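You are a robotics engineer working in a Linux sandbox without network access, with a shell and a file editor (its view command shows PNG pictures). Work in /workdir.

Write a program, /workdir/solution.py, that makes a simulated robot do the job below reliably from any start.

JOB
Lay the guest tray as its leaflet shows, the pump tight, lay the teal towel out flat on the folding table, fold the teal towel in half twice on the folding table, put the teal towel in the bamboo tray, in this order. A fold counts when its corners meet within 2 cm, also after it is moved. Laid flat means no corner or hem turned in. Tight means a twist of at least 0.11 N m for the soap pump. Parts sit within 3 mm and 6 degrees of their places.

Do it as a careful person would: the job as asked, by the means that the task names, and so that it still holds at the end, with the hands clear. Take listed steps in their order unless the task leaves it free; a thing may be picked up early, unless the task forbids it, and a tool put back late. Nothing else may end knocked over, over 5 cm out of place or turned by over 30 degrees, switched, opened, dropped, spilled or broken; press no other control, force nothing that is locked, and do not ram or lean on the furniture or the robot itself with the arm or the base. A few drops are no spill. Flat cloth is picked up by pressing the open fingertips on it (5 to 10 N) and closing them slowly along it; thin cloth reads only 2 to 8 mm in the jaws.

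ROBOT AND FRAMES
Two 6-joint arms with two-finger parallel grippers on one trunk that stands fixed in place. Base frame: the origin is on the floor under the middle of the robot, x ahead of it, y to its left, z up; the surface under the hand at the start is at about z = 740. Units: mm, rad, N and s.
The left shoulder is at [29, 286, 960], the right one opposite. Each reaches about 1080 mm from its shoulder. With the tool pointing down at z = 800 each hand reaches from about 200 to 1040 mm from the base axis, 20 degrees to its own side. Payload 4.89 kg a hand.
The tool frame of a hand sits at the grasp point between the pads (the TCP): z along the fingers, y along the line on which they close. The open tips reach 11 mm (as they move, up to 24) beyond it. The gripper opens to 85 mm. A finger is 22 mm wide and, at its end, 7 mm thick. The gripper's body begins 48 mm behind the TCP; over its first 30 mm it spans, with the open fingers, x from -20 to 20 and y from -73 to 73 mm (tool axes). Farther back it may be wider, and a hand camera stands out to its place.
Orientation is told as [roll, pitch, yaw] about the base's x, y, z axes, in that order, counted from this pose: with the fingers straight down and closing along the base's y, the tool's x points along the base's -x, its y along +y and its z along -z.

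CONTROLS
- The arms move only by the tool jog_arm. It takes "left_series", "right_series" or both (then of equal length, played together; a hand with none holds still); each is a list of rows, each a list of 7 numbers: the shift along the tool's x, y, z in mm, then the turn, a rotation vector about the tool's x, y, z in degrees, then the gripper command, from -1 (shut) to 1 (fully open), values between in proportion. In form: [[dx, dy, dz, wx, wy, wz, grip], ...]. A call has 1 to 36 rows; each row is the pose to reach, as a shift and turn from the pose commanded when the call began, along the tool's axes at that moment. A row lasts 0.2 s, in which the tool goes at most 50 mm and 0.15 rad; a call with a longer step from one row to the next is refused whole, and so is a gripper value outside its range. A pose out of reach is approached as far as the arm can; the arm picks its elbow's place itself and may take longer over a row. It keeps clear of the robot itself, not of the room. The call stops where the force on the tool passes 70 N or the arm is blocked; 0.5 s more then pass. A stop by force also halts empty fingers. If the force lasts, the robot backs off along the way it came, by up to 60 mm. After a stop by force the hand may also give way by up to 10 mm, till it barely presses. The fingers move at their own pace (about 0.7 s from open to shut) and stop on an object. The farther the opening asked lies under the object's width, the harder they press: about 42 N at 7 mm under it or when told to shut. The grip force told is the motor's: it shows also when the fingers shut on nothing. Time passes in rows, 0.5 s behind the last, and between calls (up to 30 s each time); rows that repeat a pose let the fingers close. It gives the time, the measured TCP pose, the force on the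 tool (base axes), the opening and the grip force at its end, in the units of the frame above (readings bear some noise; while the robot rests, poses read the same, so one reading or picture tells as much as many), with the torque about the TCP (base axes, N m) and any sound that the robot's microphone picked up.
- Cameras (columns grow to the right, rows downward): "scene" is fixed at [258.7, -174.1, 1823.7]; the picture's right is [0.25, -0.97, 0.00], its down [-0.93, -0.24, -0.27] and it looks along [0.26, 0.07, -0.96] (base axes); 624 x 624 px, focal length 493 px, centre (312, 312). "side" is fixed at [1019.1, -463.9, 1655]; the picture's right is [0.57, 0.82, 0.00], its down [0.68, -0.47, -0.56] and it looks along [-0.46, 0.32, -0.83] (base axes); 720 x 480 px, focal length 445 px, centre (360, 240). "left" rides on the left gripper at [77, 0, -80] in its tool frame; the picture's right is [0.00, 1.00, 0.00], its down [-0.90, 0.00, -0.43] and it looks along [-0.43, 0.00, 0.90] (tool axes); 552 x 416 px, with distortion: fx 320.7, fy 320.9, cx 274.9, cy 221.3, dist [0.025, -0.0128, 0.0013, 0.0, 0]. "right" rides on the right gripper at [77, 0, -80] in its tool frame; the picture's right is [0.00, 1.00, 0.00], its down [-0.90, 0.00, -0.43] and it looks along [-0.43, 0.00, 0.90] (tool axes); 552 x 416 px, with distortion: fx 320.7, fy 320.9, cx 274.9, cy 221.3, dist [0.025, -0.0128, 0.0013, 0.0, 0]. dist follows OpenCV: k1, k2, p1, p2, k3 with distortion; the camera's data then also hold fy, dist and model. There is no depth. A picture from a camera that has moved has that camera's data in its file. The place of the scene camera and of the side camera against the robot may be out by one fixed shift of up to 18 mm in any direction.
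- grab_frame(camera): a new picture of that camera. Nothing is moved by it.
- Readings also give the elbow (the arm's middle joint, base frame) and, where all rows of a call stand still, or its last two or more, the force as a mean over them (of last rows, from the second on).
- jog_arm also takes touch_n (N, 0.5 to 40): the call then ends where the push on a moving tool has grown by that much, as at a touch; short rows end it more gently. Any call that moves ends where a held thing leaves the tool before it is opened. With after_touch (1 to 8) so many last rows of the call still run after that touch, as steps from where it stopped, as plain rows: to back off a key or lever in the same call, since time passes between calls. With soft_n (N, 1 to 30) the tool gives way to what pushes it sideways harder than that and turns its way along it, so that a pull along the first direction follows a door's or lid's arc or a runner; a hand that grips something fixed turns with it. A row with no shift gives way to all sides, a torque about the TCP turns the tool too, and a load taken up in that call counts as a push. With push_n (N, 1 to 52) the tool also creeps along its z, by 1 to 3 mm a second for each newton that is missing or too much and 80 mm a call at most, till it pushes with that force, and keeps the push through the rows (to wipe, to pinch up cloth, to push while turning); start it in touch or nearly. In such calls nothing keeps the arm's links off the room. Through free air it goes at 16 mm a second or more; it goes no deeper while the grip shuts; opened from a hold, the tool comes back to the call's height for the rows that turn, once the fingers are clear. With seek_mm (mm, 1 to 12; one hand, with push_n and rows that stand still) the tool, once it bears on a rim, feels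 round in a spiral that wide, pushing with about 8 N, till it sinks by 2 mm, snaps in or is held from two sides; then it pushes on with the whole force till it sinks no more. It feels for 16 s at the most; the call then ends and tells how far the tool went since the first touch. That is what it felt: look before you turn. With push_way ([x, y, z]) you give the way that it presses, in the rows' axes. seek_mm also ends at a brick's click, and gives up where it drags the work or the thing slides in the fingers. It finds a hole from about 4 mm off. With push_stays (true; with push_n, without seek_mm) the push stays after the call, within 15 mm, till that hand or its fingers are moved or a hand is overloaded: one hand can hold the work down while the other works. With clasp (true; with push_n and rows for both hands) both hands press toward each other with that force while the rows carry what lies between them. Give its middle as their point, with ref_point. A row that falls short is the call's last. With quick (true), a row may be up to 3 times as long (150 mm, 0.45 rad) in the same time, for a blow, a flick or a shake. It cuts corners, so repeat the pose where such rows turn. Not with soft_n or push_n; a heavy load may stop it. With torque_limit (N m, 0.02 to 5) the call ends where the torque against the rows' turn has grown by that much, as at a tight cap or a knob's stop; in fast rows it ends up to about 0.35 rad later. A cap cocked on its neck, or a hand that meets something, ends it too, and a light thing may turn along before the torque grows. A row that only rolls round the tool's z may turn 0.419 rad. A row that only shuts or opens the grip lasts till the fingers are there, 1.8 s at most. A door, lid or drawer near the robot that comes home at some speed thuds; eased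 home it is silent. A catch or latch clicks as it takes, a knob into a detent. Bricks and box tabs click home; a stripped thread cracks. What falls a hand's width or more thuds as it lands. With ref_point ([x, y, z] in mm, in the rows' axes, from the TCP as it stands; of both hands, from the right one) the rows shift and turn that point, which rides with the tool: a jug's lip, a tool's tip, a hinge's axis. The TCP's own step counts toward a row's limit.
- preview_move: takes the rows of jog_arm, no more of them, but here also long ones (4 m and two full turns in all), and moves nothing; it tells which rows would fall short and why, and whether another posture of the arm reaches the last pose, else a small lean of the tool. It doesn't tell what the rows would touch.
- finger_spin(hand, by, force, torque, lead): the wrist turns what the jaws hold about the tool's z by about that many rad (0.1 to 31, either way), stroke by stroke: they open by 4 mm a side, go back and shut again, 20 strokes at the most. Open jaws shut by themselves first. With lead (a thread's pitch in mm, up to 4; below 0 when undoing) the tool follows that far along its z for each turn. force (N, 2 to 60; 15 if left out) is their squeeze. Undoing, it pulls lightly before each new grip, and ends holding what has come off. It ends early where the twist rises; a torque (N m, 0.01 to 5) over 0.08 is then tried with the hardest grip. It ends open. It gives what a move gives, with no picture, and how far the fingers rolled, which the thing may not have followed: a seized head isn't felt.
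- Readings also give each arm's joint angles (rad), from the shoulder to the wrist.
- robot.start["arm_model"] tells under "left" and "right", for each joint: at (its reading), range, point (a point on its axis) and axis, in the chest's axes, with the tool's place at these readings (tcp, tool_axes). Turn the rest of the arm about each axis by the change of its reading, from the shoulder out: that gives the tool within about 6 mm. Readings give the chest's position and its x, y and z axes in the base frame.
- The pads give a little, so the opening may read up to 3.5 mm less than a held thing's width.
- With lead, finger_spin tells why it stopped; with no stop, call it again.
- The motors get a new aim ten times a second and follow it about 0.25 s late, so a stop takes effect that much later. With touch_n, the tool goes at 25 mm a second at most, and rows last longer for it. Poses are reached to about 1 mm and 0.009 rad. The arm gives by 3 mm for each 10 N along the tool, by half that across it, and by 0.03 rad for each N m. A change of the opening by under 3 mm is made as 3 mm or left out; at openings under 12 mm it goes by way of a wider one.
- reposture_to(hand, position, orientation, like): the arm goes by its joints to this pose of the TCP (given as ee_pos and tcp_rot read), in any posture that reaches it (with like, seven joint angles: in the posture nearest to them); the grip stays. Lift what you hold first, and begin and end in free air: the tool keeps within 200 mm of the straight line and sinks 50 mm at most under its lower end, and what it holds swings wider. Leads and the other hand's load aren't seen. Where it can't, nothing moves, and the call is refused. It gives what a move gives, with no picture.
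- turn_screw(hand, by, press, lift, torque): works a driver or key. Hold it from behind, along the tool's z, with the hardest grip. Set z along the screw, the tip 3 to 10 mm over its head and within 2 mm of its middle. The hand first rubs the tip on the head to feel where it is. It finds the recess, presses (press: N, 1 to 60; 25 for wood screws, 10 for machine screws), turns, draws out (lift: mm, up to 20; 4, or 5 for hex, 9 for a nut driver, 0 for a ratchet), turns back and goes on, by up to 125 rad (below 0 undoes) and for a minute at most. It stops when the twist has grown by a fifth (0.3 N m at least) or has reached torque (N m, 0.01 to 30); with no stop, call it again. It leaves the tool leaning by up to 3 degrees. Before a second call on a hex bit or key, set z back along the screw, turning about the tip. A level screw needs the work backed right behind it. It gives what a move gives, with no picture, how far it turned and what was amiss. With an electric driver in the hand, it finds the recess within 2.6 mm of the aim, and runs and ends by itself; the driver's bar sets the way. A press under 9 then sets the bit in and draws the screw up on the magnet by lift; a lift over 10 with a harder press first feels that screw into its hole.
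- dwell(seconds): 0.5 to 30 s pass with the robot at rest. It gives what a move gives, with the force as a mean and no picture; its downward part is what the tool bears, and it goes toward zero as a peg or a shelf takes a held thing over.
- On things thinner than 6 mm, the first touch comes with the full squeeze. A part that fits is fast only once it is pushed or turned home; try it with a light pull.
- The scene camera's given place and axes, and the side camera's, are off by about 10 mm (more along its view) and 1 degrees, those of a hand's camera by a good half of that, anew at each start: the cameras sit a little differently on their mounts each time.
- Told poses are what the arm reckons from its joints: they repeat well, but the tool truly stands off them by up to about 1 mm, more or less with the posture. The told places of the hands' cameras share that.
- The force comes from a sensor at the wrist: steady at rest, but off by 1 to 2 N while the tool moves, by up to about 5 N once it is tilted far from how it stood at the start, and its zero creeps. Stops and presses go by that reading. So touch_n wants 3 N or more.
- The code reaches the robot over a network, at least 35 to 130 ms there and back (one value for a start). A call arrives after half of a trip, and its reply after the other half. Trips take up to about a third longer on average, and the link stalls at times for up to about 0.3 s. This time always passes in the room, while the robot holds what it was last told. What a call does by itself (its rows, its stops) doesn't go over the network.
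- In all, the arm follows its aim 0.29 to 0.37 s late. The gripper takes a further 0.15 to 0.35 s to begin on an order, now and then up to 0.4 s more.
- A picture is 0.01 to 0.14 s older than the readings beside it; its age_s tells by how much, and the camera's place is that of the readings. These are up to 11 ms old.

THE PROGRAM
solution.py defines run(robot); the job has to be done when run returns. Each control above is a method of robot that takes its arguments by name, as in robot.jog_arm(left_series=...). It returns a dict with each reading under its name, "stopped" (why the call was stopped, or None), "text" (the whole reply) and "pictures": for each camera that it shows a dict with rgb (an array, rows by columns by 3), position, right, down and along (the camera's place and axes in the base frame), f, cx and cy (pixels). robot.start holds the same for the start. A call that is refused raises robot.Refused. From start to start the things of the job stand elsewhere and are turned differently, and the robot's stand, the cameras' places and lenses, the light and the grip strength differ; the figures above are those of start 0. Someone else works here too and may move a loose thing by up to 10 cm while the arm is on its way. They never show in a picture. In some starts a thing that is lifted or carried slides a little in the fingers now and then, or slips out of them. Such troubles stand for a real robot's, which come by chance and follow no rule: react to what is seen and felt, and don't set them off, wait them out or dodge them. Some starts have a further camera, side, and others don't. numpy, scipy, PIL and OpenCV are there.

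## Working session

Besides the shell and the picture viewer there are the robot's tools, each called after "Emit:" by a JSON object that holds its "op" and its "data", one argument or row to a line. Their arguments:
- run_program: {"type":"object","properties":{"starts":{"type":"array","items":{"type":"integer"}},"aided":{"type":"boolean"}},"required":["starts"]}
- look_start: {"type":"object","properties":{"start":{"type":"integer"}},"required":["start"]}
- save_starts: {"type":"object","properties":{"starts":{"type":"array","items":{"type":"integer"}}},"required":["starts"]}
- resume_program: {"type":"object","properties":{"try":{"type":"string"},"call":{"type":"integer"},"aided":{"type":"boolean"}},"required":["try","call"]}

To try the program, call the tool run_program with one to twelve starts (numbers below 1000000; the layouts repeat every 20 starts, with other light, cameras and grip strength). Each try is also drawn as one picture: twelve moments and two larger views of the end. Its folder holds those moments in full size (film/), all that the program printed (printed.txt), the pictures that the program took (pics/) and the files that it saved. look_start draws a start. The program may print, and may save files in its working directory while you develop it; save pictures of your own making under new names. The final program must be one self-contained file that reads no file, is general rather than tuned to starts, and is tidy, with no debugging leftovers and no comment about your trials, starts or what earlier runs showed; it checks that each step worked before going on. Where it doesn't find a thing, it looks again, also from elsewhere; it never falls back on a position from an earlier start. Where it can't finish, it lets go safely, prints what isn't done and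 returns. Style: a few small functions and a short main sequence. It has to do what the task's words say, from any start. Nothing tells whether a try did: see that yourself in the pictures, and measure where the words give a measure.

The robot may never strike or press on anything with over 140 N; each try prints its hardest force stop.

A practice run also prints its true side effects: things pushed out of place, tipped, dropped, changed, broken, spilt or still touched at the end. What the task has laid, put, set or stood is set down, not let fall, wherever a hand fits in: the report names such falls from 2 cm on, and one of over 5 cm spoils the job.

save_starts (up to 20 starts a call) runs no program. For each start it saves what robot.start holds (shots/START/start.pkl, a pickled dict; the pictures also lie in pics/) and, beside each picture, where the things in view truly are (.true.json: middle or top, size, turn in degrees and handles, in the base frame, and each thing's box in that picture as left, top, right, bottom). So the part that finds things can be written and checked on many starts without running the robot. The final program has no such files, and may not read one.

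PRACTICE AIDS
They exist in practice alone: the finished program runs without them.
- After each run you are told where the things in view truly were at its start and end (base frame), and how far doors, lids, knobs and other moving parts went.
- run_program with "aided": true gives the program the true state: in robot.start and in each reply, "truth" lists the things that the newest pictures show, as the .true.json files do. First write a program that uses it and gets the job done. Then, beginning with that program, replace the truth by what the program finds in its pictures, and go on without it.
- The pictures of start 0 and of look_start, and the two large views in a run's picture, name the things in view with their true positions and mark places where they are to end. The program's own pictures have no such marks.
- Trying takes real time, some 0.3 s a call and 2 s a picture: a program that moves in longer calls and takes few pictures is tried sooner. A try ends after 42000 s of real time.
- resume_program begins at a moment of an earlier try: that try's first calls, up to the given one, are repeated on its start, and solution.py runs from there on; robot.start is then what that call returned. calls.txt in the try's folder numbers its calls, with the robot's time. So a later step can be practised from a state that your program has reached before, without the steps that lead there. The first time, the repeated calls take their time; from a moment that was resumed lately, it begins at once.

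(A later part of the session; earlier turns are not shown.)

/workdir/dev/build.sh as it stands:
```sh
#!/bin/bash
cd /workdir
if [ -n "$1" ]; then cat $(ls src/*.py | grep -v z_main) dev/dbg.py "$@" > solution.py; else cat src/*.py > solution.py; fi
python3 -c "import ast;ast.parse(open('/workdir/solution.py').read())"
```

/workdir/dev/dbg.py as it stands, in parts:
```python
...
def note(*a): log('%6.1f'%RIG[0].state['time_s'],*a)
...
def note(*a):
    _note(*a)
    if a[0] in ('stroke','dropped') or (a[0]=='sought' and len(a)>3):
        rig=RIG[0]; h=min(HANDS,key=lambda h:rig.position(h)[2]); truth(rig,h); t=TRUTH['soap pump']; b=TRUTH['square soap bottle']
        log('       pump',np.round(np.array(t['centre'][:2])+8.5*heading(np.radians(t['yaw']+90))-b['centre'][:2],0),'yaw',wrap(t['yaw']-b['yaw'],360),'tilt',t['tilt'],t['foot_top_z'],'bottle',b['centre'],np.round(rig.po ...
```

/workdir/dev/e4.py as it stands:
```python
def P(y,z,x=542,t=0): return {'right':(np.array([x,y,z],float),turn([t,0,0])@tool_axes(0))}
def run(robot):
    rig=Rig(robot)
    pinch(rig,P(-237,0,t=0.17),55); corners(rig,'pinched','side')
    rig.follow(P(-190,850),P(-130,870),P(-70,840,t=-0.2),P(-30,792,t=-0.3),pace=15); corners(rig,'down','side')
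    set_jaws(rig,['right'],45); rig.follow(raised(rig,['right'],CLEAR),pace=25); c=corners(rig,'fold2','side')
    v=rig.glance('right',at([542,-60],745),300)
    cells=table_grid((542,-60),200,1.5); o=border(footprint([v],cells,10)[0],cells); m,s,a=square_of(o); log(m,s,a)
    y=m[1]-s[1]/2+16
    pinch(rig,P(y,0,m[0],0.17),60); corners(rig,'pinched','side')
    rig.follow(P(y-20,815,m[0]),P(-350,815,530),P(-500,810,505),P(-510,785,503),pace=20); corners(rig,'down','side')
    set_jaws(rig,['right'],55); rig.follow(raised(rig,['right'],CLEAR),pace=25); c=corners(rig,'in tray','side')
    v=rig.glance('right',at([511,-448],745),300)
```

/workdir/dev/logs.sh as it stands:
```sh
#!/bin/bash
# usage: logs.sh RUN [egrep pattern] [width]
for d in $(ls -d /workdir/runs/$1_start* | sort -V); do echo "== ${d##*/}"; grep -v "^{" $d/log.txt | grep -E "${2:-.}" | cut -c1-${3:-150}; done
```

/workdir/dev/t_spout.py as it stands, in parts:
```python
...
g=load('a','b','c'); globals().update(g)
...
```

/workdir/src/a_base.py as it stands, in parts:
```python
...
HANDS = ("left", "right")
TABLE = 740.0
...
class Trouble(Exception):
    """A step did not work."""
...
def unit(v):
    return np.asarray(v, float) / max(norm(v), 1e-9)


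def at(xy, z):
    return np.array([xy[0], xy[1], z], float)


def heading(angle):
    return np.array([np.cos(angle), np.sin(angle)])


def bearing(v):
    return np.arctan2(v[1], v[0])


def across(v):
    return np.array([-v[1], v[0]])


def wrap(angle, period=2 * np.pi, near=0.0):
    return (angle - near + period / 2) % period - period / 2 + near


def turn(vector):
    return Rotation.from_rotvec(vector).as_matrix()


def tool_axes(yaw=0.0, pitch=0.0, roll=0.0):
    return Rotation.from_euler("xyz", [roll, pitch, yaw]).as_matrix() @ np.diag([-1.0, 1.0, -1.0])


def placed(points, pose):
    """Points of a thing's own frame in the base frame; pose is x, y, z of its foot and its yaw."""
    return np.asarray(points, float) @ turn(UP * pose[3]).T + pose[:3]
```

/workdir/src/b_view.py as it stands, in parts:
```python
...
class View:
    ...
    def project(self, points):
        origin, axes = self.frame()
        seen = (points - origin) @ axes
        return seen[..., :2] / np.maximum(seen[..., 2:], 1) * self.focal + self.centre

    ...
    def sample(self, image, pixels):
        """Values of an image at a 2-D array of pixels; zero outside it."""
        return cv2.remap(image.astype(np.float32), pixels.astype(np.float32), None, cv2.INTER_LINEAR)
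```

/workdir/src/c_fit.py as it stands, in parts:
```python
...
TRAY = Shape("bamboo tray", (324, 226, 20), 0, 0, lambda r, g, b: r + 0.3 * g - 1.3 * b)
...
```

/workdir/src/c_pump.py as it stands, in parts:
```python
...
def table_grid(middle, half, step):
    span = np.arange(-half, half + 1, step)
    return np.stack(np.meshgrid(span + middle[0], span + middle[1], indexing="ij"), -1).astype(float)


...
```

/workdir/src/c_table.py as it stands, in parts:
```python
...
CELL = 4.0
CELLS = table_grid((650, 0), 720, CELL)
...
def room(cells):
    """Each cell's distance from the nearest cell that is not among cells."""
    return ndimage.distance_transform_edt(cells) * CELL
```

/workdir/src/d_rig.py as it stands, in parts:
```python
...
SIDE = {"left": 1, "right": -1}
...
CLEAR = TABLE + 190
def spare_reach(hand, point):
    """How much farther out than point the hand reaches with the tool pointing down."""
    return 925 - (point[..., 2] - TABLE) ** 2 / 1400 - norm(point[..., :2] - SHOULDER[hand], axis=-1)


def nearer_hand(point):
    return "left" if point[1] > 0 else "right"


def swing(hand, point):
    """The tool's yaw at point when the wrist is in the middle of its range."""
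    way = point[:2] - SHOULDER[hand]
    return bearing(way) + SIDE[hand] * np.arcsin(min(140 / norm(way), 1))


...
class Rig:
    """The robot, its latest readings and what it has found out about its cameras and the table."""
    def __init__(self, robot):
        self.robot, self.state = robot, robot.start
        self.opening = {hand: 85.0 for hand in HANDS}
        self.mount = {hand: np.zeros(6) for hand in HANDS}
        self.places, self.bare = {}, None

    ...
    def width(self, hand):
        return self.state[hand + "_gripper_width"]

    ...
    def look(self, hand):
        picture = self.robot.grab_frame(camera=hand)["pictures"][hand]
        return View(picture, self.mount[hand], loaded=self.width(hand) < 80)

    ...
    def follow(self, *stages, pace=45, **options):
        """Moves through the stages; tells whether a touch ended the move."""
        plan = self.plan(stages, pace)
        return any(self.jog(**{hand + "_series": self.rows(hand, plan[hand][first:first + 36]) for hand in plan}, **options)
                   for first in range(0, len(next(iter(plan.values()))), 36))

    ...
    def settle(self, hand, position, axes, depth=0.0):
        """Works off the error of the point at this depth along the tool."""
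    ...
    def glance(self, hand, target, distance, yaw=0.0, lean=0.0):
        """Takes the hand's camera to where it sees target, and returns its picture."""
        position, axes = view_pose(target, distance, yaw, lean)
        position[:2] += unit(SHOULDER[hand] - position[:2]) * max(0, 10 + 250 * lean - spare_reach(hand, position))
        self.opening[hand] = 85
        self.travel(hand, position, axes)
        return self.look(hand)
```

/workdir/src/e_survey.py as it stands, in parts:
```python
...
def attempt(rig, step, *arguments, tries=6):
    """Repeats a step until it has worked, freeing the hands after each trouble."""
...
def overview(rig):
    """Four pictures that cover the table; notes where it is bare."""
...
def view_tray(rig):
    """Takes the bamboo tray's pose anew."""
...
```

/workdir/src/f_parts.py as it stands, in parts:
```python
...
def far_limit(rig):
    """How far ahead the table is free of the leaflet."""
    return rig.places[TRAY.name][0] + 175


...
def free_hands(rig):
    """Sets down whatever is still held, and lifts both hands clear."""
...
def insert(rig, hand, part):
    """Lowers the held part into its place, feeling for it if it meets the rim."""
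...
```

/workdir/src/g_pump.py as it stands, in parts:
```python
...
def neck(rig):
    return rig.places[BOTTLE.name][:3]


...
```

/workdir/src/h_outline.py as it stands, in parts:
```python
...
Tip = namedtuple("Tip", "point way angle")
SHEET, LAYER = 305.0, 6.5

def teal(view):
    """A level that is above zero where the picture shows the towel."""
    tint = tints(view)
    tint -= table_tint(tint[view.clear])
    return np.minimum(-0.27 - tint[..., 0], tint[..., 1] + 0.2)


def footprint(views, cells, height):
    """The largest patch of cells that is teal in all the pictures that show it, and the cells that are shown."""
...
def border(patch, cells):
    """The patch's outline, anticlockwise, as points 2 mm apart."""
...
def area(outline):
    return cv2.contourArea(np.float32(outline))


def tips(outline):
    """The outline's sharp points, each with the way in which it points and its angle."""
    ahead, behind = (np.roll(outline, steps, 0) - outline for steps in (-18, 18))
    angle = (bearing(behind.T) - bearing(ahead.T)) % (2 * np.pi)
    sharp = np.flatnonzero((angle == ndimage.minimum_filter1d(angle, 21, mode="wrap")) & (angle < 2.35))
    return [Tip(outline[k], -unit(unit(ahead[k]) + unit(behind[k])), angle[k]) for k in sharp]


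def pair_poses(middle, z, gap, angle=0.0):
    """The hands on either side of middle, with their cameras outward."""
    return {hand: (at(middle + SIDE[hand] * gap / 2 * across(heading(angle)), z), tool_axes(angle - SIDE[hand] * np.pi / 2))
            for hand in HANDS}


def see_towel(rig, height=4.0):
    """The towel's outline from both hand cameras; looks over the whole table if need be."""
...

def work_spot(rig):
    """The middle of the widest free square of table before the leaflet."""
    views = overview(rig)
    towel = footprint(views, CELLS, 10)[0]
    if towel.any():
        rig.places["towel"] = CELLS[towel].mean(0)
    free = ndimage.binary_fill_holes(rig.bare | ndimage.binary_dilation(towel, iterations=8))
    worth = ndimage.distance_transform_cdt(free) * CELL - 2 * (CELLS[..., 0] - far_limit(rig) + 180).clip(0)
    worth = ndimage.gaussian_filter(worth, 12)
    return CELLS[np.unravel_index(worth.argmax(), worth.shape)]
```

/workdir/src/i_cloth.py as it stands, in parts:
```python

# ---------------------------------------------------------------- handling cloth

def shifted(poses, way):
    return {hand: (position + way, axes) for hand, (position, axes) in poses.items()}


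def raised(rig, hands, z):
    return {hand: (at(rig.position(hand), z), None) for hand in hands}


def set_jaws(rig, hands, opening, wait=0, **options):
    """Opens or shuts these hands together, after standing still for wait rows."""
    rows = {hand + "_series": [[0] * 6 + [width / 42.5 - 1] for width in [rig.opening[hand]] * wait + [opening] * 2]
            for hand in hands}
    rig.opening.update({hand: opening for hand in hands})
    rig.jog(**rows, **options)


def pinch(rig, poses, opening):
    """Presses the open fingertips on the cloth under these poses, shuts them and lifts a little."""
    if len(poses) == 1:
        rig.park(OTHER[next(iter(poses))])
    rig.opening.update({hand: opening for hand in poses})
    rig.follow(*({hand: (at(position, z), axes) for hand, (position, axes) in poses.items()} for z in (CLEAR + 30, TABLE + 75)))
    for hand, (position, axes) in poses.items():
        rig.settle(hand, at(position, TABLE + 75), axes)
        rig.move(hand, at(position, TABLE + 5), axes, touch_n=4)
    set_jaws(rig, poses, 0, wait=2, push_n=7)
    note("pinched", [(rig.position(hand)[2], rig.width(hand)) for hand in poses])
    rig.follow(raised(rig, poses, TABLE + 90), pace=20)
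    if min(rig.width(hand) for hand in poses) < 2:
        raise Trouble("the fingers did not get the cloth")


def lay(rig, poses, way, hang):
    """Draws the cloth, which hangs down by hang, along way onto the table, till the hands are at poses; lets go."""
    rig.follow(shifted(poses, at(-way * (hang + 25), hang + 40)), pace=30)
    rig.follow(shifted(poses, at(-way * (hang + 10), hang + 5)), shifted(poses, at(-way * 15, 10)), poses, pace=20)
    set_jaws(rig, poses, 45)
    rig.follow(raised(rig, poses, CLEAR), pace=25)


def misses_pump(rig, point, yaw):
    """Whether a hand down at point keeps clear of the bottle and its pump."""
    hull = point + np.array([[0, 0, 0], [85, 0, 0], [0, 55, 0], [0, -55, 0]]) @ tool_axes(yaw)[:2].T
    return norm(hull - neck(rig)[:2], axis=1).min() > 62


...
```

View /workdir/view/a.png

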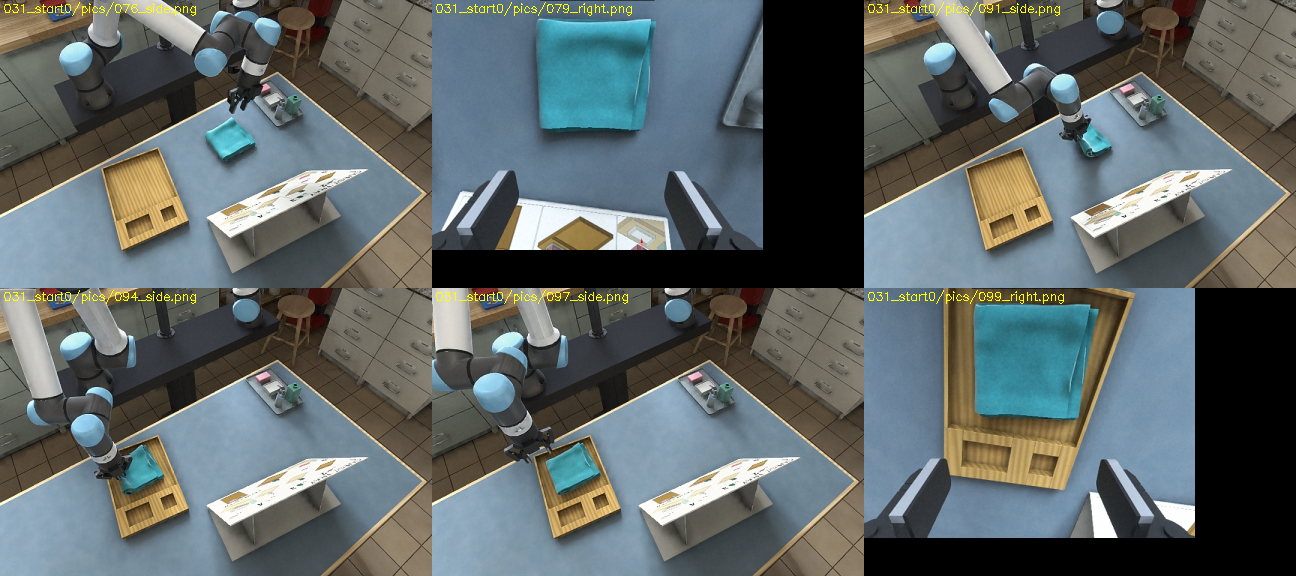

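```bash
cd /workdir
python3 - <<'E'
s=open('/workdir/src/h_outline.py').read()
s=s.replace("SHEET, LAYER = 305.0, 6.5","SHEET = 300.0")
s=s[:s.index("def work_spot")]+'''def work_spot(rig):
    """The middle of the widest free square of table that both hands reach; notes where the table is free."""
    towel = footprint(overview(rig), CELLS, 10)[0]
    if towel.any():
        rig.places["towel"] = CELLS[towel].mean(0)
    rig.free = room(ndimage.binary_fill_holes(ndimage.binary_closing(rig.bare | towel, iterations=5)))
    spare = np.min([spare_reach(hand, np.insert(CELLS, 2, CLEAR, axis=2)) for hand in HANDS], 0)
    worth = ndimage.distance_transform_cdt(rig.free) * CELL + np.minimum(spare - 160, 0)
    worth = ndimage.gaussian_filter(worth - 2 * (CELLS[..., 0] - far_limit(rig) + 150).clip(0), 12)
    return CELLS[np.unravel_index(worth.argmax(), worth.shape)]


def room_at(rig, points):
    """How far the nearest of these points is from whatever else stands on the table, or from its edge."""
    return ndimage.map_coordinates(rig.free, ((points - CELLS[0, 0]) / CELL).T, order=1).min()


def square_of(outline):
    """The middle, side lengths and heading of the smallest rectangle round the outline."""
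    middle, sides, angle = cv2.minAreaRect(np.float32(outline))
    quarters = round(angle / 90)
    return np.array(middle), np.roll(sides, quarters), np.radians(angle - 90 * quarters)


def corners(outline):
    """The outline's outermost points: near right, far right, far left, near left."""
    angle = square_of(outline)[2]
    return np.array([outline[np.argmax(outline @ heading(angle + eighth * np.pi / 4))] for eighth in (-3, -1, 1, 3)])
'''
open('/workdir/src/h_outline.py','w').write(s)
s=open('/workdir/src/i_cloth.py').read()
s=s[:s.index("def misses_pump")]+'''def hand_fits(rig, point, yaw):
    """Whether the fingers find free table at point, and the hand keeps clear of the bottle and its pump."""
    axes = tool_axes(yaw)[:2, :2].T
    fingers, hull = np.array(list(product((-13, 13), (-32, 32)))), np.array([[0, 0], [85, 0], [0, 50], [0, -50]])
    return room_at(rig, point + fingers @ axes) > 4 and norm(point + hull @ axes - neck(rig)[:2], axis=1).min() > 62


def tip_grips(rig, pair):
    """For each hand its tip, where and at what yaw it pinches, and its yaw beside the other hand; None if one does not fit."""
    pair = sorted(pair, key=lambda tip: -tip.point[1])
    angle, grips = bearing(pair[0].point - pair[1].point) - np.pi / 2, {}
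    for hand, tip, level in [(hand, tip, side * SIDE[hand] * np.pi / 2) for hand, tip in zip(HANDS, pair) for side in (1, -1)]:
        point, yaw = tip.point - 15 * tip.way, wrap(bearing(tip.way) + np.pi / 2, np.pi, level + angle)
        if abs(yaw - swing(hand, point)) < 2.8 and spare_reach(hand, at(point, CLEAR)) > 30 and hand_fits(rig, point, yaw):
            grips[hand] = Grip(tip, point, yaw, level)
    return grips if len(grips) == 2 and norm(pair[0].point - pair[1].point) > 215 else None


def pair_worth(grips):
    """How much the two tips look like neighbouring corners."""
    pair = [grips[hand].tip for hand in HANDS]
    line = pair[0].point - pair[1].point
    slants = [np.arccos(np.clip(sign * unit(line) @ tip.way, -1, 1)) for sign, tip in zip((1, -1), pair)]
    return -abs(norm(line) - 295) / 30 - sum(abs(slant - np.pi / 4) for slant in slants) - sum(abs(tip.angle - 1.6) for tip in pair)


def stretch(rig):
    """Parts the hands till the cloth between them is taut; gives their distance."""
    way = unit(rig.position("left") - rig.position("right"))
    middle = (rig.position("left") + rig.position("right")) / 2
    rig.follow({hand: (middle + SIDE[hand] * 190 * way, None) for hand in HANDS}, touch_n=4)
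    return norm(rig.position("left") - rig.position("right"))


def spread(rig, spot, grips):
    """Lifts the towel by two tips, stretches it between them and lays it on the work spot."""
    pinch(rig, {hand: (grip.point, tool_axes(grip.yaw)) for hand, grip in grips.items()}, 45)
    rig.follow(raised(rig, HANDS, TABLE + 380), pace=30)
    rig.follow({hand: (at(spot + [0, SIDE[hand] * 105], TABLE + 380), tool_axes(grips[hand].level)) for hand in HANDS}, pace=30)
    gap = stretch(rig) - 4
    note("stretched", gap, [rig.width(hand) for hand in HANDS])
    slant, hang, ahead = (0.8, 210, 0) if gap > 310 else (0, 280, 120)
    way = heading(slant) * np.sign(across(grips["right"].point - grips["left"].point) @ sum(grip.tip.way for grip in grips.values()))
    lay(rig, {hand: (position, tool_axes(grips[hand].level + slant))
              for hand, (position, _) in pair_poses(spot + ahead * way, TABLE + 30, min(gap, 365), slant).items()}, way, hang)


def draw_out(rig, spot, outline):
    """Lifts the towel with one hand, as near to its edge as the hand fits, and draws it out aslant over the work spot."""
    middle, way = outline.mean(0), heading(-0.75 * np.pi)
    points = [middle + share * (tip.point - middle) for share in (0.85, 0.6) for tip in sorted(tips(outline), key=lambda tip: tip.angle)]
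    point = next((point for point in points if hand_fits(rig, point, 0)), middle)
    hand = nearer_hand(point)
    pinch(rig, {hand: (point, tool_axes())}, 45)
    rig.follow(raised(rig, [hand], TABLE + 450), pace=30)
    lay(rig, {hand: (at(spot + 140 * way, TABLE + 40), tool_axes(-np.pi / 4))}, way, 360)
'''
s=s.replace("def shifted(",'Grip = namedtuple("Grip", "tip point yaw level")\n\n\ndef shifted(').replace("handling cloth\n\nGrip","handling cloth\n\nGrip")
s=s.replace('''        rig.settle(hand, at(position, TABLE + 75), axes)
''','''        if norm(rig.position(hand) - at(position, TABLE + 75)) > 12:
            raise Trouble("the arm does not get there")
''')
open('/workdir/src/i_cloth.py','w').write(s)
E
sed -i 's/self.places, self.bare = {}, None/self.places, self.bare, self.free = {}, None, None/' src/d_rig.py
cat > src/j_towel.py <<'E'


# ---------------------------------------------------------------- flattening, folding and laying in the towel

SHEAR = 11.0


def sides_of(outline):
    ends = corners(outline)
    return norm(np.roll(ends, -1, 0) - ends, axis=1)


def is_flat(rig, outline):
    """Whether the towel lies open, squarely and on nothing but the table."""
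    ends = corners(outline)
    sharp = sum(tip.angle < 1.85 and norm(ends - tip.point, axis=1).min() < 8 for tip in tips(outline))
    skew = abs(norm(ends[0] - ends[2]) - norm(ends[1] - ends[3]))
    note("flat?", sharp, sides_of(outline), area(outline) / SHEET ** 2, skew, square_of(outline)[2], room_at(rig, outline))
    return (sharp == 4 and sides_of(outline).min() > 0.94 * SHEET and area(outline) > 0.96 * SHEET ** 2 and skew < 25
            and abs(square_of(outline)[2]) < 0.2 and room_at(rig, outline) > 5)


def flatten(rig, spot):
    """Lifts and lays the towel, each time by the tips most like two corners, till it lies flat."""
    for lift in range(12):
        outline = see_towel(rig)
        if is_flat(rig, outline):
            return outline
        choices = list(filter(None, (tip_grips(rig, pair) for pair in combinations(tips(outline), 2))))
        if choices and lift % 5 < 4:
            grips = max(choices, key=pair_worth)
            record(rig, outline, pair=[tuple(g.tip) for g in grips.values()], act=2)
            spread(rig, spot, grips)
        else:
            record(rig, outline, act=1)
            draw_out(rig, spot, outline)
    raise Trouble("the towel does not come to lie flat")


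def edge_ahead(view, point, way, height):
    """How far along way from point the towel's edge lies, in a narrow band."""
    along = np.arange(-70, 40, 0.5)
    cells = point + along[None, :, None] * way + np.arange(-10, 11, 2)[:, None, None] * across(way)
    pixels = view.project(np.insert(cells, 2, TABLE + height, axis=2))
    towel = np.median(view.sample(teal(view), pixels), 0) > 0
    last = np.flatnonzero(towel).max(initial=0)
    if not (0 < last < len(along) - 6 and view.sample(view.clear, pixels)[:, last].mean() > 0.5):
        raise Trouble("the towel's lower edge is not to be seen")
    return along[last]


def flip(rig, grips, goals, marks, way, height, short):
    """Scoops up an edge at grips (point and yaw for each hand) and carries it over along way, toward goals.

    The edge that stays is measured at marks on the way; the hands let go short of it, as the held edge unrolls.
    """
    def poses(points, back, z, roll):
        return {hand: (at(points[hand] - back * way, TABLE + z), turn(roll * at(across(way), 0)) @ tool_axes(yaw))
                for hand, (_, yaw) in grips.items()}

    pinch(rig, poses({hand: point for hand, (point, _) in grips.items()}, 0, 0, -0.17), 45 + height)
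    rig.follow(poses(goals, 230, 110, 0), poses(goals, 170, 130, 0), pace=15)
    moved = {hand: edge_ahead(rig.look(hand), marks[hand], way, height) for hand in grips}
    note("moved", moved, [rig.width(hand) for hand in grips], np.array(rig.tw["own_corners"]).astype(int).tolist())
    goals = {hand: goals[hand] + moved[hand] * way for hand in grips}
    rig.follow(poses(goals, short + 40, 100, 0.2), poses(goals, short, 48 + height / 2, 0.3), pace=15)
    set_jaws(rig, grips, 45, wait=2)
    rig.follow(raised(rig, grips, CLEAR), pace=25)


def fold_toward(rig, outline):
    """Brings the far hem onto the near one, shifted by half of what the inner layer will gain in the next fold."""
    near_right, far_right, far_left, near_left = corners(outline)
    way = -heading(square_of(outline)[2])
    left, grips, goals, marks = -across(way), {}, {}, {}
    for hand, far, near in (("left", far_left, near_left), ("right", far_right, near_right)):
        inward = -SIDE[hand] * 20 * left
        grips[hand] = (far + inward + 13 * way, bearing(-way) - np.pi / 2)
        goals[hand], marks[hand] = near + inward + SHEAR * left, near + inward
    flip(rig, grips, goals, marks, way, 4, 42)


def fold_across(rig, outline):
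    """Brings the right end onto the left one."""
    near_right, far_right, far_left, near_left = corners(outline)
    way = unit(near_left - near_right)
    inward = across(way) * (across(way) @ (far_right - near_right)) * 0.45
    flip(rig, {"right": (near_right + inward + 15 * way, bearing(way) - np.pi / 2)}, {"right": near_left + inward},
         {"right": near_left + 0.3 * inward}, way, 10, 43)


def lay_in(rig, outline):
    """Draws the folded towel by its spine over the tray's rim into the large compartment."""
    tray = view_tray(rig)
    near_right, far_right, far_left, near_left = corners(outline)
    way = across(unit(far_right - near_right))
    grip, yaw = (near_right + far_right) / 2 + 16 * way, bearing(way) - np.pi / 2
    pinch(rig, {"right": (grip, turn(-0.17 * at(across(way), 0)) @ tool_axes(yaw))}, 60)
    path = [(-46, 135, 78), (-46, -45, 72), (-46, -62, 45)]
    rig.follow(*({"right": (placed(point, tray), tool_axes(tray[3]))} for point in path), pace=20)
    set_jaws(rig, ["right"], 55)
    rig.follow(raised(rig, ["right"], CLEAR), pace=25)
E
python3 - <<'E'
s=open('/workdir/dev/e5.py').read()
open('/workdir/dev/rec.py','w').write(s[:s.index("def run(")].replace("""    note('seen open',rig.tw['lies_open'],'area',area(outline)/SHEET**2,'sides',square_of(outline)[1],k.get('act'))""","""    DATA[-1]['views']=[(v.told,v.mount.copy(),v.focal,v.centre,np.uint8(v.rgb)) for v in rig.views]
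    pickle.dump(DATA,open('data.pkl','wb'))
    note('seen',k.get('act'),'open',rig.tw['lies_open'],'top',rig.tw['top_z'],'sides',np.round(sides_of(outline)),np.array(rig.tw['own_corners']).astype(int).tolist())""").replace("cells=table_grid(rig.spot,300,1.5)","spot=outline.mean(0) if k.get('act')=='tray' else rig.spot; cells=table_grid(spot,300,1.5)").replace("spot=rig.spot,tw","spot=spot,tw"))
E
cat > dev/e5.py <<'E'

def run(robot):
    rig=Rig(robot)
    attempt(rig,survey,tries=2)
    rig.spot=spot=work_spot(rig); note('spot',spot,room_at(rig,spot[None])); np.save('free.npy',rig.free)
    for k in range(3):
        if rig.state['time_s']>620: break
        try:
            o=flatten(rig,spot); record(rig,o,act='flat')
            fold_toward(rig,o); o=see_towel(rig,8); record(rig,o,act='fold1')
            fold_across(rig,o); o=see_towel(rig,14); record(rig,o,act='fold2')
            if k==0:
                lay_in(rig,o); rig.places['towel']=placed([-46,0,0],rig.places[TRAY.name])[:2]
                v=[rig.glance('right',at(rig.places['towel'],760),330,y) for y in (0,1.5)]
                cells=table_grid(rig.places['towel'],200,1.5); o=border(footprint(v,cells,18)[0],cells); record(rig,o,act='tray')
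            draw_out(rig,spot,o); rig.places['towel']=spot
        except (Trouble,robot.Refused) as t:
            note('trouble',t); free_hands(rig)
E
dev/build.sh dev/rec.py dev/e5.py
```

```text
(no output)
```

Emit:
{"op": "run_program", "data": {
  "starts": [2,5,7,8,12,13],
  "aided": true
}}

```text
start 2: the program ran to its end; ended at 1063 s after 406 calls; force stops 0; side effects: none; picture: runs/032_start2/film.png
truly, at the start (base frame, mm): bamboo tray middle [547.0, -249.0, 750.0], turned -95.0 degrees; square soap bottle middle [566.0, 396.0, 788.0], turned -83.0 degrees; soap dish middle [485.0, 351.0, 757.0], turned -83.0 degrees; guest soap middle [409.0, 342.0, 755.0], turned -83.0 degrees; soap pump middle [565.0, 325.0, 801.0], turned -83.0 degrees; teal towel middle [536.0, 60.0, 761.0], its own corners [[554.0, 64.0, 743.0], [656.0, 67.0, 754.0], [503.0, 94.0, 779.0], [408.0, 151.0, 743.0]], 24% lying open; folding table top [740.0, -230.0, 740.0], turned -90.0 degrees; bamboo tray top [501.0, -245.0, 745.0], turned -95.0 degrees; soap things tray middle [490.0, 351.0, 773.0], turned -83.0 degrees
truly, at the end (base frame, mm): bamboo tray middle [547.0, -249.0, 750.0], turned -95.0 degrees; square soap bottle middle [566.0, 396.0, 788.0], turned -83.0 degrees; soap dish middle [485.0, 351.0, 757.0], turned -83.0 degrees; guest soap middle [409.0, 342.0, 755.0], turned -83.0 degrees; soap pump middle [565.0, 326.0, 801.0], turned -85.0 degrees; teal towel middle [575.0, 202.0, 753.0], its own corners [[675.0, 173.0, 745.0], [388.0, 203.0, 743.0], [656.0, 153.0, 755.0], [592.0, 228.0, 743.0]], 36% lying open; folding table top [740.0, -230.0, 740.0], turned -90.0 degrees; bamboo tray top [501.0, -245.0, 745.0], turned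 -95.0 degrees; soap things tray middle [490.0, 351.0, 773.0], turned -83.0 degrees

start 5: the program ran to its end; ended at 752 s after 292 calls; force stops 0; side effects: none; picture: runs/032_start5/film.png
truly, at the start (base frame, mm): bamboo tray middle [512.0, -409.0, 750.0], turned -72.0 degrees; square soap bottle middle [516.0, 247.0, 788.0], turned -89.0 degrees; soap dish middle [432.0, 211.0, 757.0], turned -89.0 degrees; guest soap middle [355.0, 209.0, 755.0], turned -89.0 degrees; soap pump middle [440.0, 295.0, 752.0], turned -165.0 degrees; teal towel middle [503.0, -156.0, 763.0], its own corners [[525.0, -144.0, 743.0], [618.0, -119.0, 754.0], [506.0, -240.0, 768.0], [369.0, -94.0, 743.0]], 24% lying open; folding table top [690.0, -380.0, 740.0], turned -90.0 degrees; bamboo tray top [469.0, -423.0, 745.0], turned -72.0 degrees; soap things tray middle [437.0, 211.0, 773.0], turned -89.0 degrees; guest tray leaflet middle [879.0, -168.0, 873.0], turned -81.0 degrees
truly, at the end (base frame, mm): bamboo tray middle [512.0, -409.0, 750.0], turned -72.0 degrees; square soap bottle middle [516.0, 247.0, 788.0], turned -89.0 degrees; soap dish middle [432.0, 211.0, 757.0], turned -89.0 degrees; guest soap middle [355.0, 209.0, 755.0], turned -89.0 degrees; soap pump middle [440.0, 295.0, 752.0], turned -165.0 degrees; teal towel middle [503.0, -88.0, 754.0], its own corners [[408.0, -122.0, 743.0], [464.0, -42.0, 743.0], [564.0, 38.0, 743.0], [636.0, -15.0, 749.0]], 37% lying open; folding table top [690.0, -380.0, 740.0], turned -90.0 degrees; bamboo tray top [469.0, -423.0, 745.0], turned -72.0 degrees; soap things tray middle [437.0, 211.0, 773.0], turned -89.0 degrees

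start 7: the program ran to its end; ended at 876 s after 359 calls; force stops 0; side effects: none; picture: runs/032_start7/film.png
truly, at the start (base frame, mm): bamboo tray middle [614.0, -280.0, 750.0], turned -68.0 degrees; square soap bottle middle [618.0, 335.0, 788.0], turned -89.0 degrees; soap dish middle [534.0, 298.0, 757.0], turned -89.0 degrees; guest soap middle [457.0, 296.0, 755.0], turned -89.0 degrees; soap pump middle [612.0, 265.0, 801.0], turned -89.0 degrees; teal towel middle [600.0, 35.0, 762.0], its own corners [[620.0, 43.0, 743.0], [718.0, 52.0, 752.0], [549.0, 69.0, 784.0], [472.0, 116.0, 743.0]], 23% lying open; folding table top [790.0, -280.0, 740.0], turned -90.0 degrees; bamboo tray top [572.0, -297.0, 745.0], turned -68.0 degrees; soap things tray middle [539.0, 298.0, 773.0], turned -89.0 degrees; guest tray leaflet middle [958.0, -87.0, 873.0], turned -84.0 degrees
truly, at the end (base frame, mm): bamboo tray middle [615.0, -282.0, 750.0], turned -69.0 degrees; square soap bottle middle [618.0, 336.0, 788.0], turned -88.0 degrees; soap dish middle [534.0, 298.0, 757.0], turned -88.0 degrees; guest soap middle [457.0, 296.0, 755.0], turned -88.0 degrees; soap pump middle [612.0, 265.0, 801.0], turned -88.0 degrees; teal towel middle [520.0, -74.0, 760.0], its own corners [[611.0, -116.0, 743.0], [431.0, -127.0, 743.0], [465.0, 7.0, 743.0], [508.0, -67.0, 790.0]], 28% lying open; folding table top [790.0, -280.0, 740.0], turned -90.0 degrees; bamboo tray top [572.0, -298.0, 745.0], turned -69.0 degrees; soap things tray middle [539.0, 298.0, 773.0], turned -88.0 degrees

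start 8: the program ran to its end; ended at 990 s after 374 calls; force stops 0; side effects: none; picture: runs/032_start8/film.png
truly, at the start (base frame, mm): bamboo tray middle [500.0, -418.0, 750.0], turned -87.0 degrees; square soap bottle middle [523.0, 293.0, 788.0], turned -90.0 degrees; soap dish middle [439.0, 257.0, 757.0], turned -90.0 degrees; guest soap middle [362.0, 257.0, 755.0], turned -90.0 degrees; soap pump middle [515.0, 223.0, 801.0], turned -90.0 degrees; teal towel middle [530.0, -85.0, 763.0], its own corners [[549.0, -71.0, 743.0], [642.0, -44.0, 753.0], [559.0, -159.0, 787.0], [394.0, -13.0, 743.0]], 23% lying open; folding table top [690.0, -330.0, 740.0], turned -90.0 degrees; bamboo tray top [454.0, -420.0, 745.0], turned -87.0 degrees; soap things tray middle [444.0, 257.0, 773.0], turned -90.0 degrees; guest tray leaflet middle [855.0, -139.0, 873.0], turned -99.0 degrees
truly, at the end (base frame, mm): bamboo tray middle [500.0, -418.0, 750.0], turned -87.0 degrees; square soap bottle middle [523.0, 293.0, 788.0], turned -90.0 degrees; soap dish middle [439.0, 257.0, 757.0], turned -90.0 degrees; guest soap middle [362.0, 257.0, 755.0], turned -90.0 degrees; soap pump middle [515.0, 223.0, 801.0], turned -90.0 degrees; teal towel middle [434.0, -74.0, 761.0], its own corners [[316.0, -22.0, 743.0], [457.0, -93.0, 793.0], [467.0, -113.0, 792.0], [530.0, -76.0, 743.0]], 29% lying open; folding table top [690.0, -330.0, 740.0], turned -90.0 degrees; bamboo tray top [454.0, -420.0, 745.0], turned -87.0 degrees; soap things tray middle [444.0, 257.0, 773.0], turned -90.0 degrees

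start 12: the program ran to its end; ended at 557 s after 246 calls; force stops 0; side effects: none; picture: runs/032_start12/film.png
truly, at the start (base frame, mm): bamboo tray middle [610.0, -301.0, 750.0], turned -66.0 degrees; square soap bottle middle [617.0, 405.0, 788.0], turned -87.0 degrees; soap dish middle [534.0, 365.0, 757.0], turned -87.0 degrees; guest soap middle [457.0, 361.0, 755.0], turned -87.0 degrees; soap pump middle [612.0, 335.0, 801.0], turned -87.0 degrees; teal towel middle [653.0, 56.0, 761.0], its own corners [[669.0, 63.0, 743.0], [767.0, 72.0, 753.0], [628.0, 90.0, 776.0], [525.0, 145.0, 743.0]], 25% lying open; folding table top [790.0, -230.0, 740.0], turned -90.0 degrees; bamboo tray top [568.0, -320.0, 745.0], turned -66.0 degrees; soap things tray middle [539.0, 366.0, 773.0], turned -87.0 degrees
truly, at the end (base frame, mm): bamboo tray middle [610.0, -301.0, 750.0], turned -66.0 degrees; square soap bottle middle [617.0, 405.0, 788.0], turned -87.0 degrees; soap dish middle [534.0, 365.0, 757.0], turned -87.0 degrees; guest soap middle [457.0, 361.0, 755.0], turned -87.0 degrees; soap pump middle [614.0, 328.0, 801.0], turned -56.0 degrees; teal towel middle [566.0, -104.0, 758.0], its own corners [[625.0, 10.0, 743.0], [563.0, -114.0, 777.0], [473.0, -7.0, 743.0], [465.0, -120.0, 743.0]], 32% lying open; folding table top [790.0, -230.0, 740.0], turned -90.0 degrees; bamboo tray top [568.0, -320.0, 745.0], turned -66.0 degrees

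start 13: the program ran to its end; ended at 362 s after 168 calls; force stops 0; side effects: none; picture: runs/032_start13/film.png
truly, at the start (base frame, mm): bamboo tray middle [632.0, -351.0, 750.0], turned -93.0 degrees; square soap bottle middle [685.0, 298.0, 788.0], turned -89.0 degrees; soap dish middle [601.0, 261.0, 757.0], turned -89.0 degrees; guest soap middle [524.0, 260.0, 755.0], turned -89.0 degrees; soap pump middle [448.0, 303.0, 751.0], turned 173.0 degrees; teal towel middle [662.0, -31.0, 762.0], its own corners [[682.0, -26.0, 743.0], [782.0, -23.0, 752.0], [614.0, 7.0, 788.0], [544.0, 60.0, 743.0]], 24% lying open; folding table top [840.0, -330.0, 740.0], turned -90.0 degrees; bamboo tray top [586.0, -349.0, 745.0], turned -93.0 degrees; soap things tray middle [606.0, 262.0, 773.0], turned -89.0 degrees
truly, at the end (base frame, mm): bamboo tray middle [632.0, -351.0, 750.0], turned -93.0 degrees; square soap bottle middle [685.0, 298.0, 788.0], turned -89.0 degrees; soap dish middle [601.0, 261.0, 757.0], turned -89.0 degrees; guest soap middle [524.0, 260.0, 755.0], turned -89.0 degrees; soap pump middle [448.0, 303.0, 751.0], turned 173.0 degrees; teal towel middle [550.0, -108.0, 759.0], its own corners [[637.0, -126.0, 744.0], [600.0, -43.0, 743.0], [573.0, -139.0, 746.0], [579.0, -111.0, 783.0]], 27% lying open; folding table top [840.0, -330.0, 740.0], turned -90.0 degrees; bamboo tray top [586.0, -349.0, 745.0], turned -93.0 degrees
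```

```bash
cd /workdir; dev/logs.sh 032 "spot|trouble|seen (flat|fold|tray)" 175 | sed 's/, /,/g'; for d in runs/032_*; do echo ${d##*_} $(grep "seen" $d/log.txt | awk '{printf "%s:%s ",$3,$5}'); done
```

```text
== 032_start2
  48.3 spot [526.0,68.0] 174.26
 552.1 trouble the towel does not come to lie flat
1058.0 trouble the towel does not come to lie flat
== 032_start5
  47.2 spot [486.0,-56.0] 181.59
 172.8 seen flat open 0.98 top 750.0 sides [294.0,294.0,300.0,304.0] [[631,-209,743],[626,86,749],[321,85,743],[330,-223,743]]
 207.1 seen fold1 open 0.51 top 756.0 sides [140.0,302.0,136.0,310.0] [[348,-203,750],[353,95,750],[344,86,743],[353,-221,743]]
 238.1 seen fold2 open 0.26 top 773.0 sides [148.0,138.0,143.0,147.0] [[345,48,756],[354,65,747],[343,55,743],[347,52,763]]
 279.2 seen tray open 0.26 top 781.0 sides [140.0,132.0,146.0,145.0] [[384,-409,761],[388,-388,754],[376,-388,748],[385,-406,768]]
 654.8 seen flat open 0.99 top 749.0 sides [297.0,302.0,293.0,290.0] [[340,-194,743],[327,98,743],[624,126,743],[644,-180,743]]
 689.3 seen fold1 open 0.54 top 758.0 sides [158.0,301.0,147.0,290.0] [[352,-191,743],[340,106,743],[354,107,757],[382,-185,753]]
 720.6 seen fold2 open 0.28 top 779.0 sides [160.0,146.0,147.0,144.0] [[340,57,758],[341,76,743],[353,76,752],[373,83,755]]
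== 032_start7
  45.8 spot [566.0,44.0] 164.0
 295.9 trouble stopped in row 4 (left hand): the held thing left the tool; the commanded pose is now the measured one
 577.3 trouble row 1 steps farther than a row can; nothing moved
 859.0 trouble stopped in row 8 (left hand): the held thing left the tool; the commanded pose is now the measured one
== 032_start8
  49.8 spot [490.0,-48.0] 185.08
 388.2 seen flat open 1.0 top 749.0 sides [294.0,296.0,299.0,303.0] [[636,95,743],[633,-201,749],[335,-210,743],[332,99,743]]
 409.8 trouble the towel's lower edge is not to be seen
 887.6 seen flat open 0.98 top 750.0 sides [295.0,299.0,298.0,292.0] [[346,-201,743],[648,-210,743],[643,95,743],[343,94,750]]
 924.1 seen fold1 open 0.52 top 761.0 sides [141.0,300.0,146.0,293.0] [[369,-205,743],[377,-191,760],[378,104,755],[361,96,750]]
 956.0 seen fold2 open 0.27 top 781.0 sides [150.0,149.0,149.0,143.0] [[361,67,764],[368,78,753],[375,91,753],[359,83,750]]
== 032_start12
  49.8 spot [578.0,60.0] 172.0
 240.1 trouble row 1 steps farther than a row can; nothing moved
 390.1 seen flat open 0.99 top 753.0 sides [294.0,289.0,302.0,301.0] [[720,-59,743],[752,229,746],[448,272,743],[420,-36,743]]
 411.1 trouble the towel's lower edge is not to be seen
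 517.7 seen flat open 0.98 top 755.0 sides [293.0,282.0,303.0,300.0] [[438,233,746],[745,216,743],[739,-73,746],[439,-75,743]]
 537.8 trouble the towel's lower edge is not to be seen
== 032_start13
  46.7 spot [614.0,-12.0] 160.45
 113.6 trouble row 1 steps farther than a row can; nothing moved
 150.7 trouble stopped in row 3 (left hand): the held thing left the tool; the commanded pose is now the measured one
 347.1 trouble row 1 steps farther than a row can; nothing moved
start12 2:0.25 2:0.65 2:1.0 2:0.94 1:0.93 2:0.36 1:0.39 2:0.57 flat:0.99 the:lower 1:0.38 2:0.47 flat:0.98 the:lower
start13 2:0.24 1:0.69 2:0.32 1:0.23 1:0.28 1:0.27 2:0.35 1:0.63
start2 2:0.24 2:0.54 2:0.49 2:0.94 1:1.0 2:0.4 2:1.0 2:1.0 2:1.0 1:0.99 1:0.2 2:0.48 1:0.37 2:0.46 2:0.92 2:1.0 1:0.99 2:0.41 2:0.8 2:0.97 2:0.99 1:1.0 2:0.38 2:0.57
start5 2:0.24 2:0.56 2:0.88 flat:0.98 fold1:0.51 fold2:0.26 tray:0.26 2:0.36 2:0.72 2:0.99 2:0.99 1:1.0 2:0.36 2:0.51 2:0.85 flat:0.99 fold1:0.54 fold2:0.28
start7 2:0.23 2:0.52 2:0.95 1:1.0 1:0.22 2:0.36 2:0.64 2:0.51 2:0.73 2:0.94 1:1.0 1:0.51 2:0.51 1:0.94 2:0.37 2:0.77 1:0.87 1:0.21 1:0.5 2:0.3 2:0.51
start8 2:0.23 2:0.5 2:0.83 2:1.0 1:0.98 2:0.39 2:0.97 2:1.0 flat:1.0 the:lower 2:0.36 2:0.76 2:0.83 2:0.98 1:1.0 2:0.32 2:0.31 2:0.84 2:1.0 1:0.98 2:0.34 flat:0.98 fold1:0.52 fold2:0.27
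```

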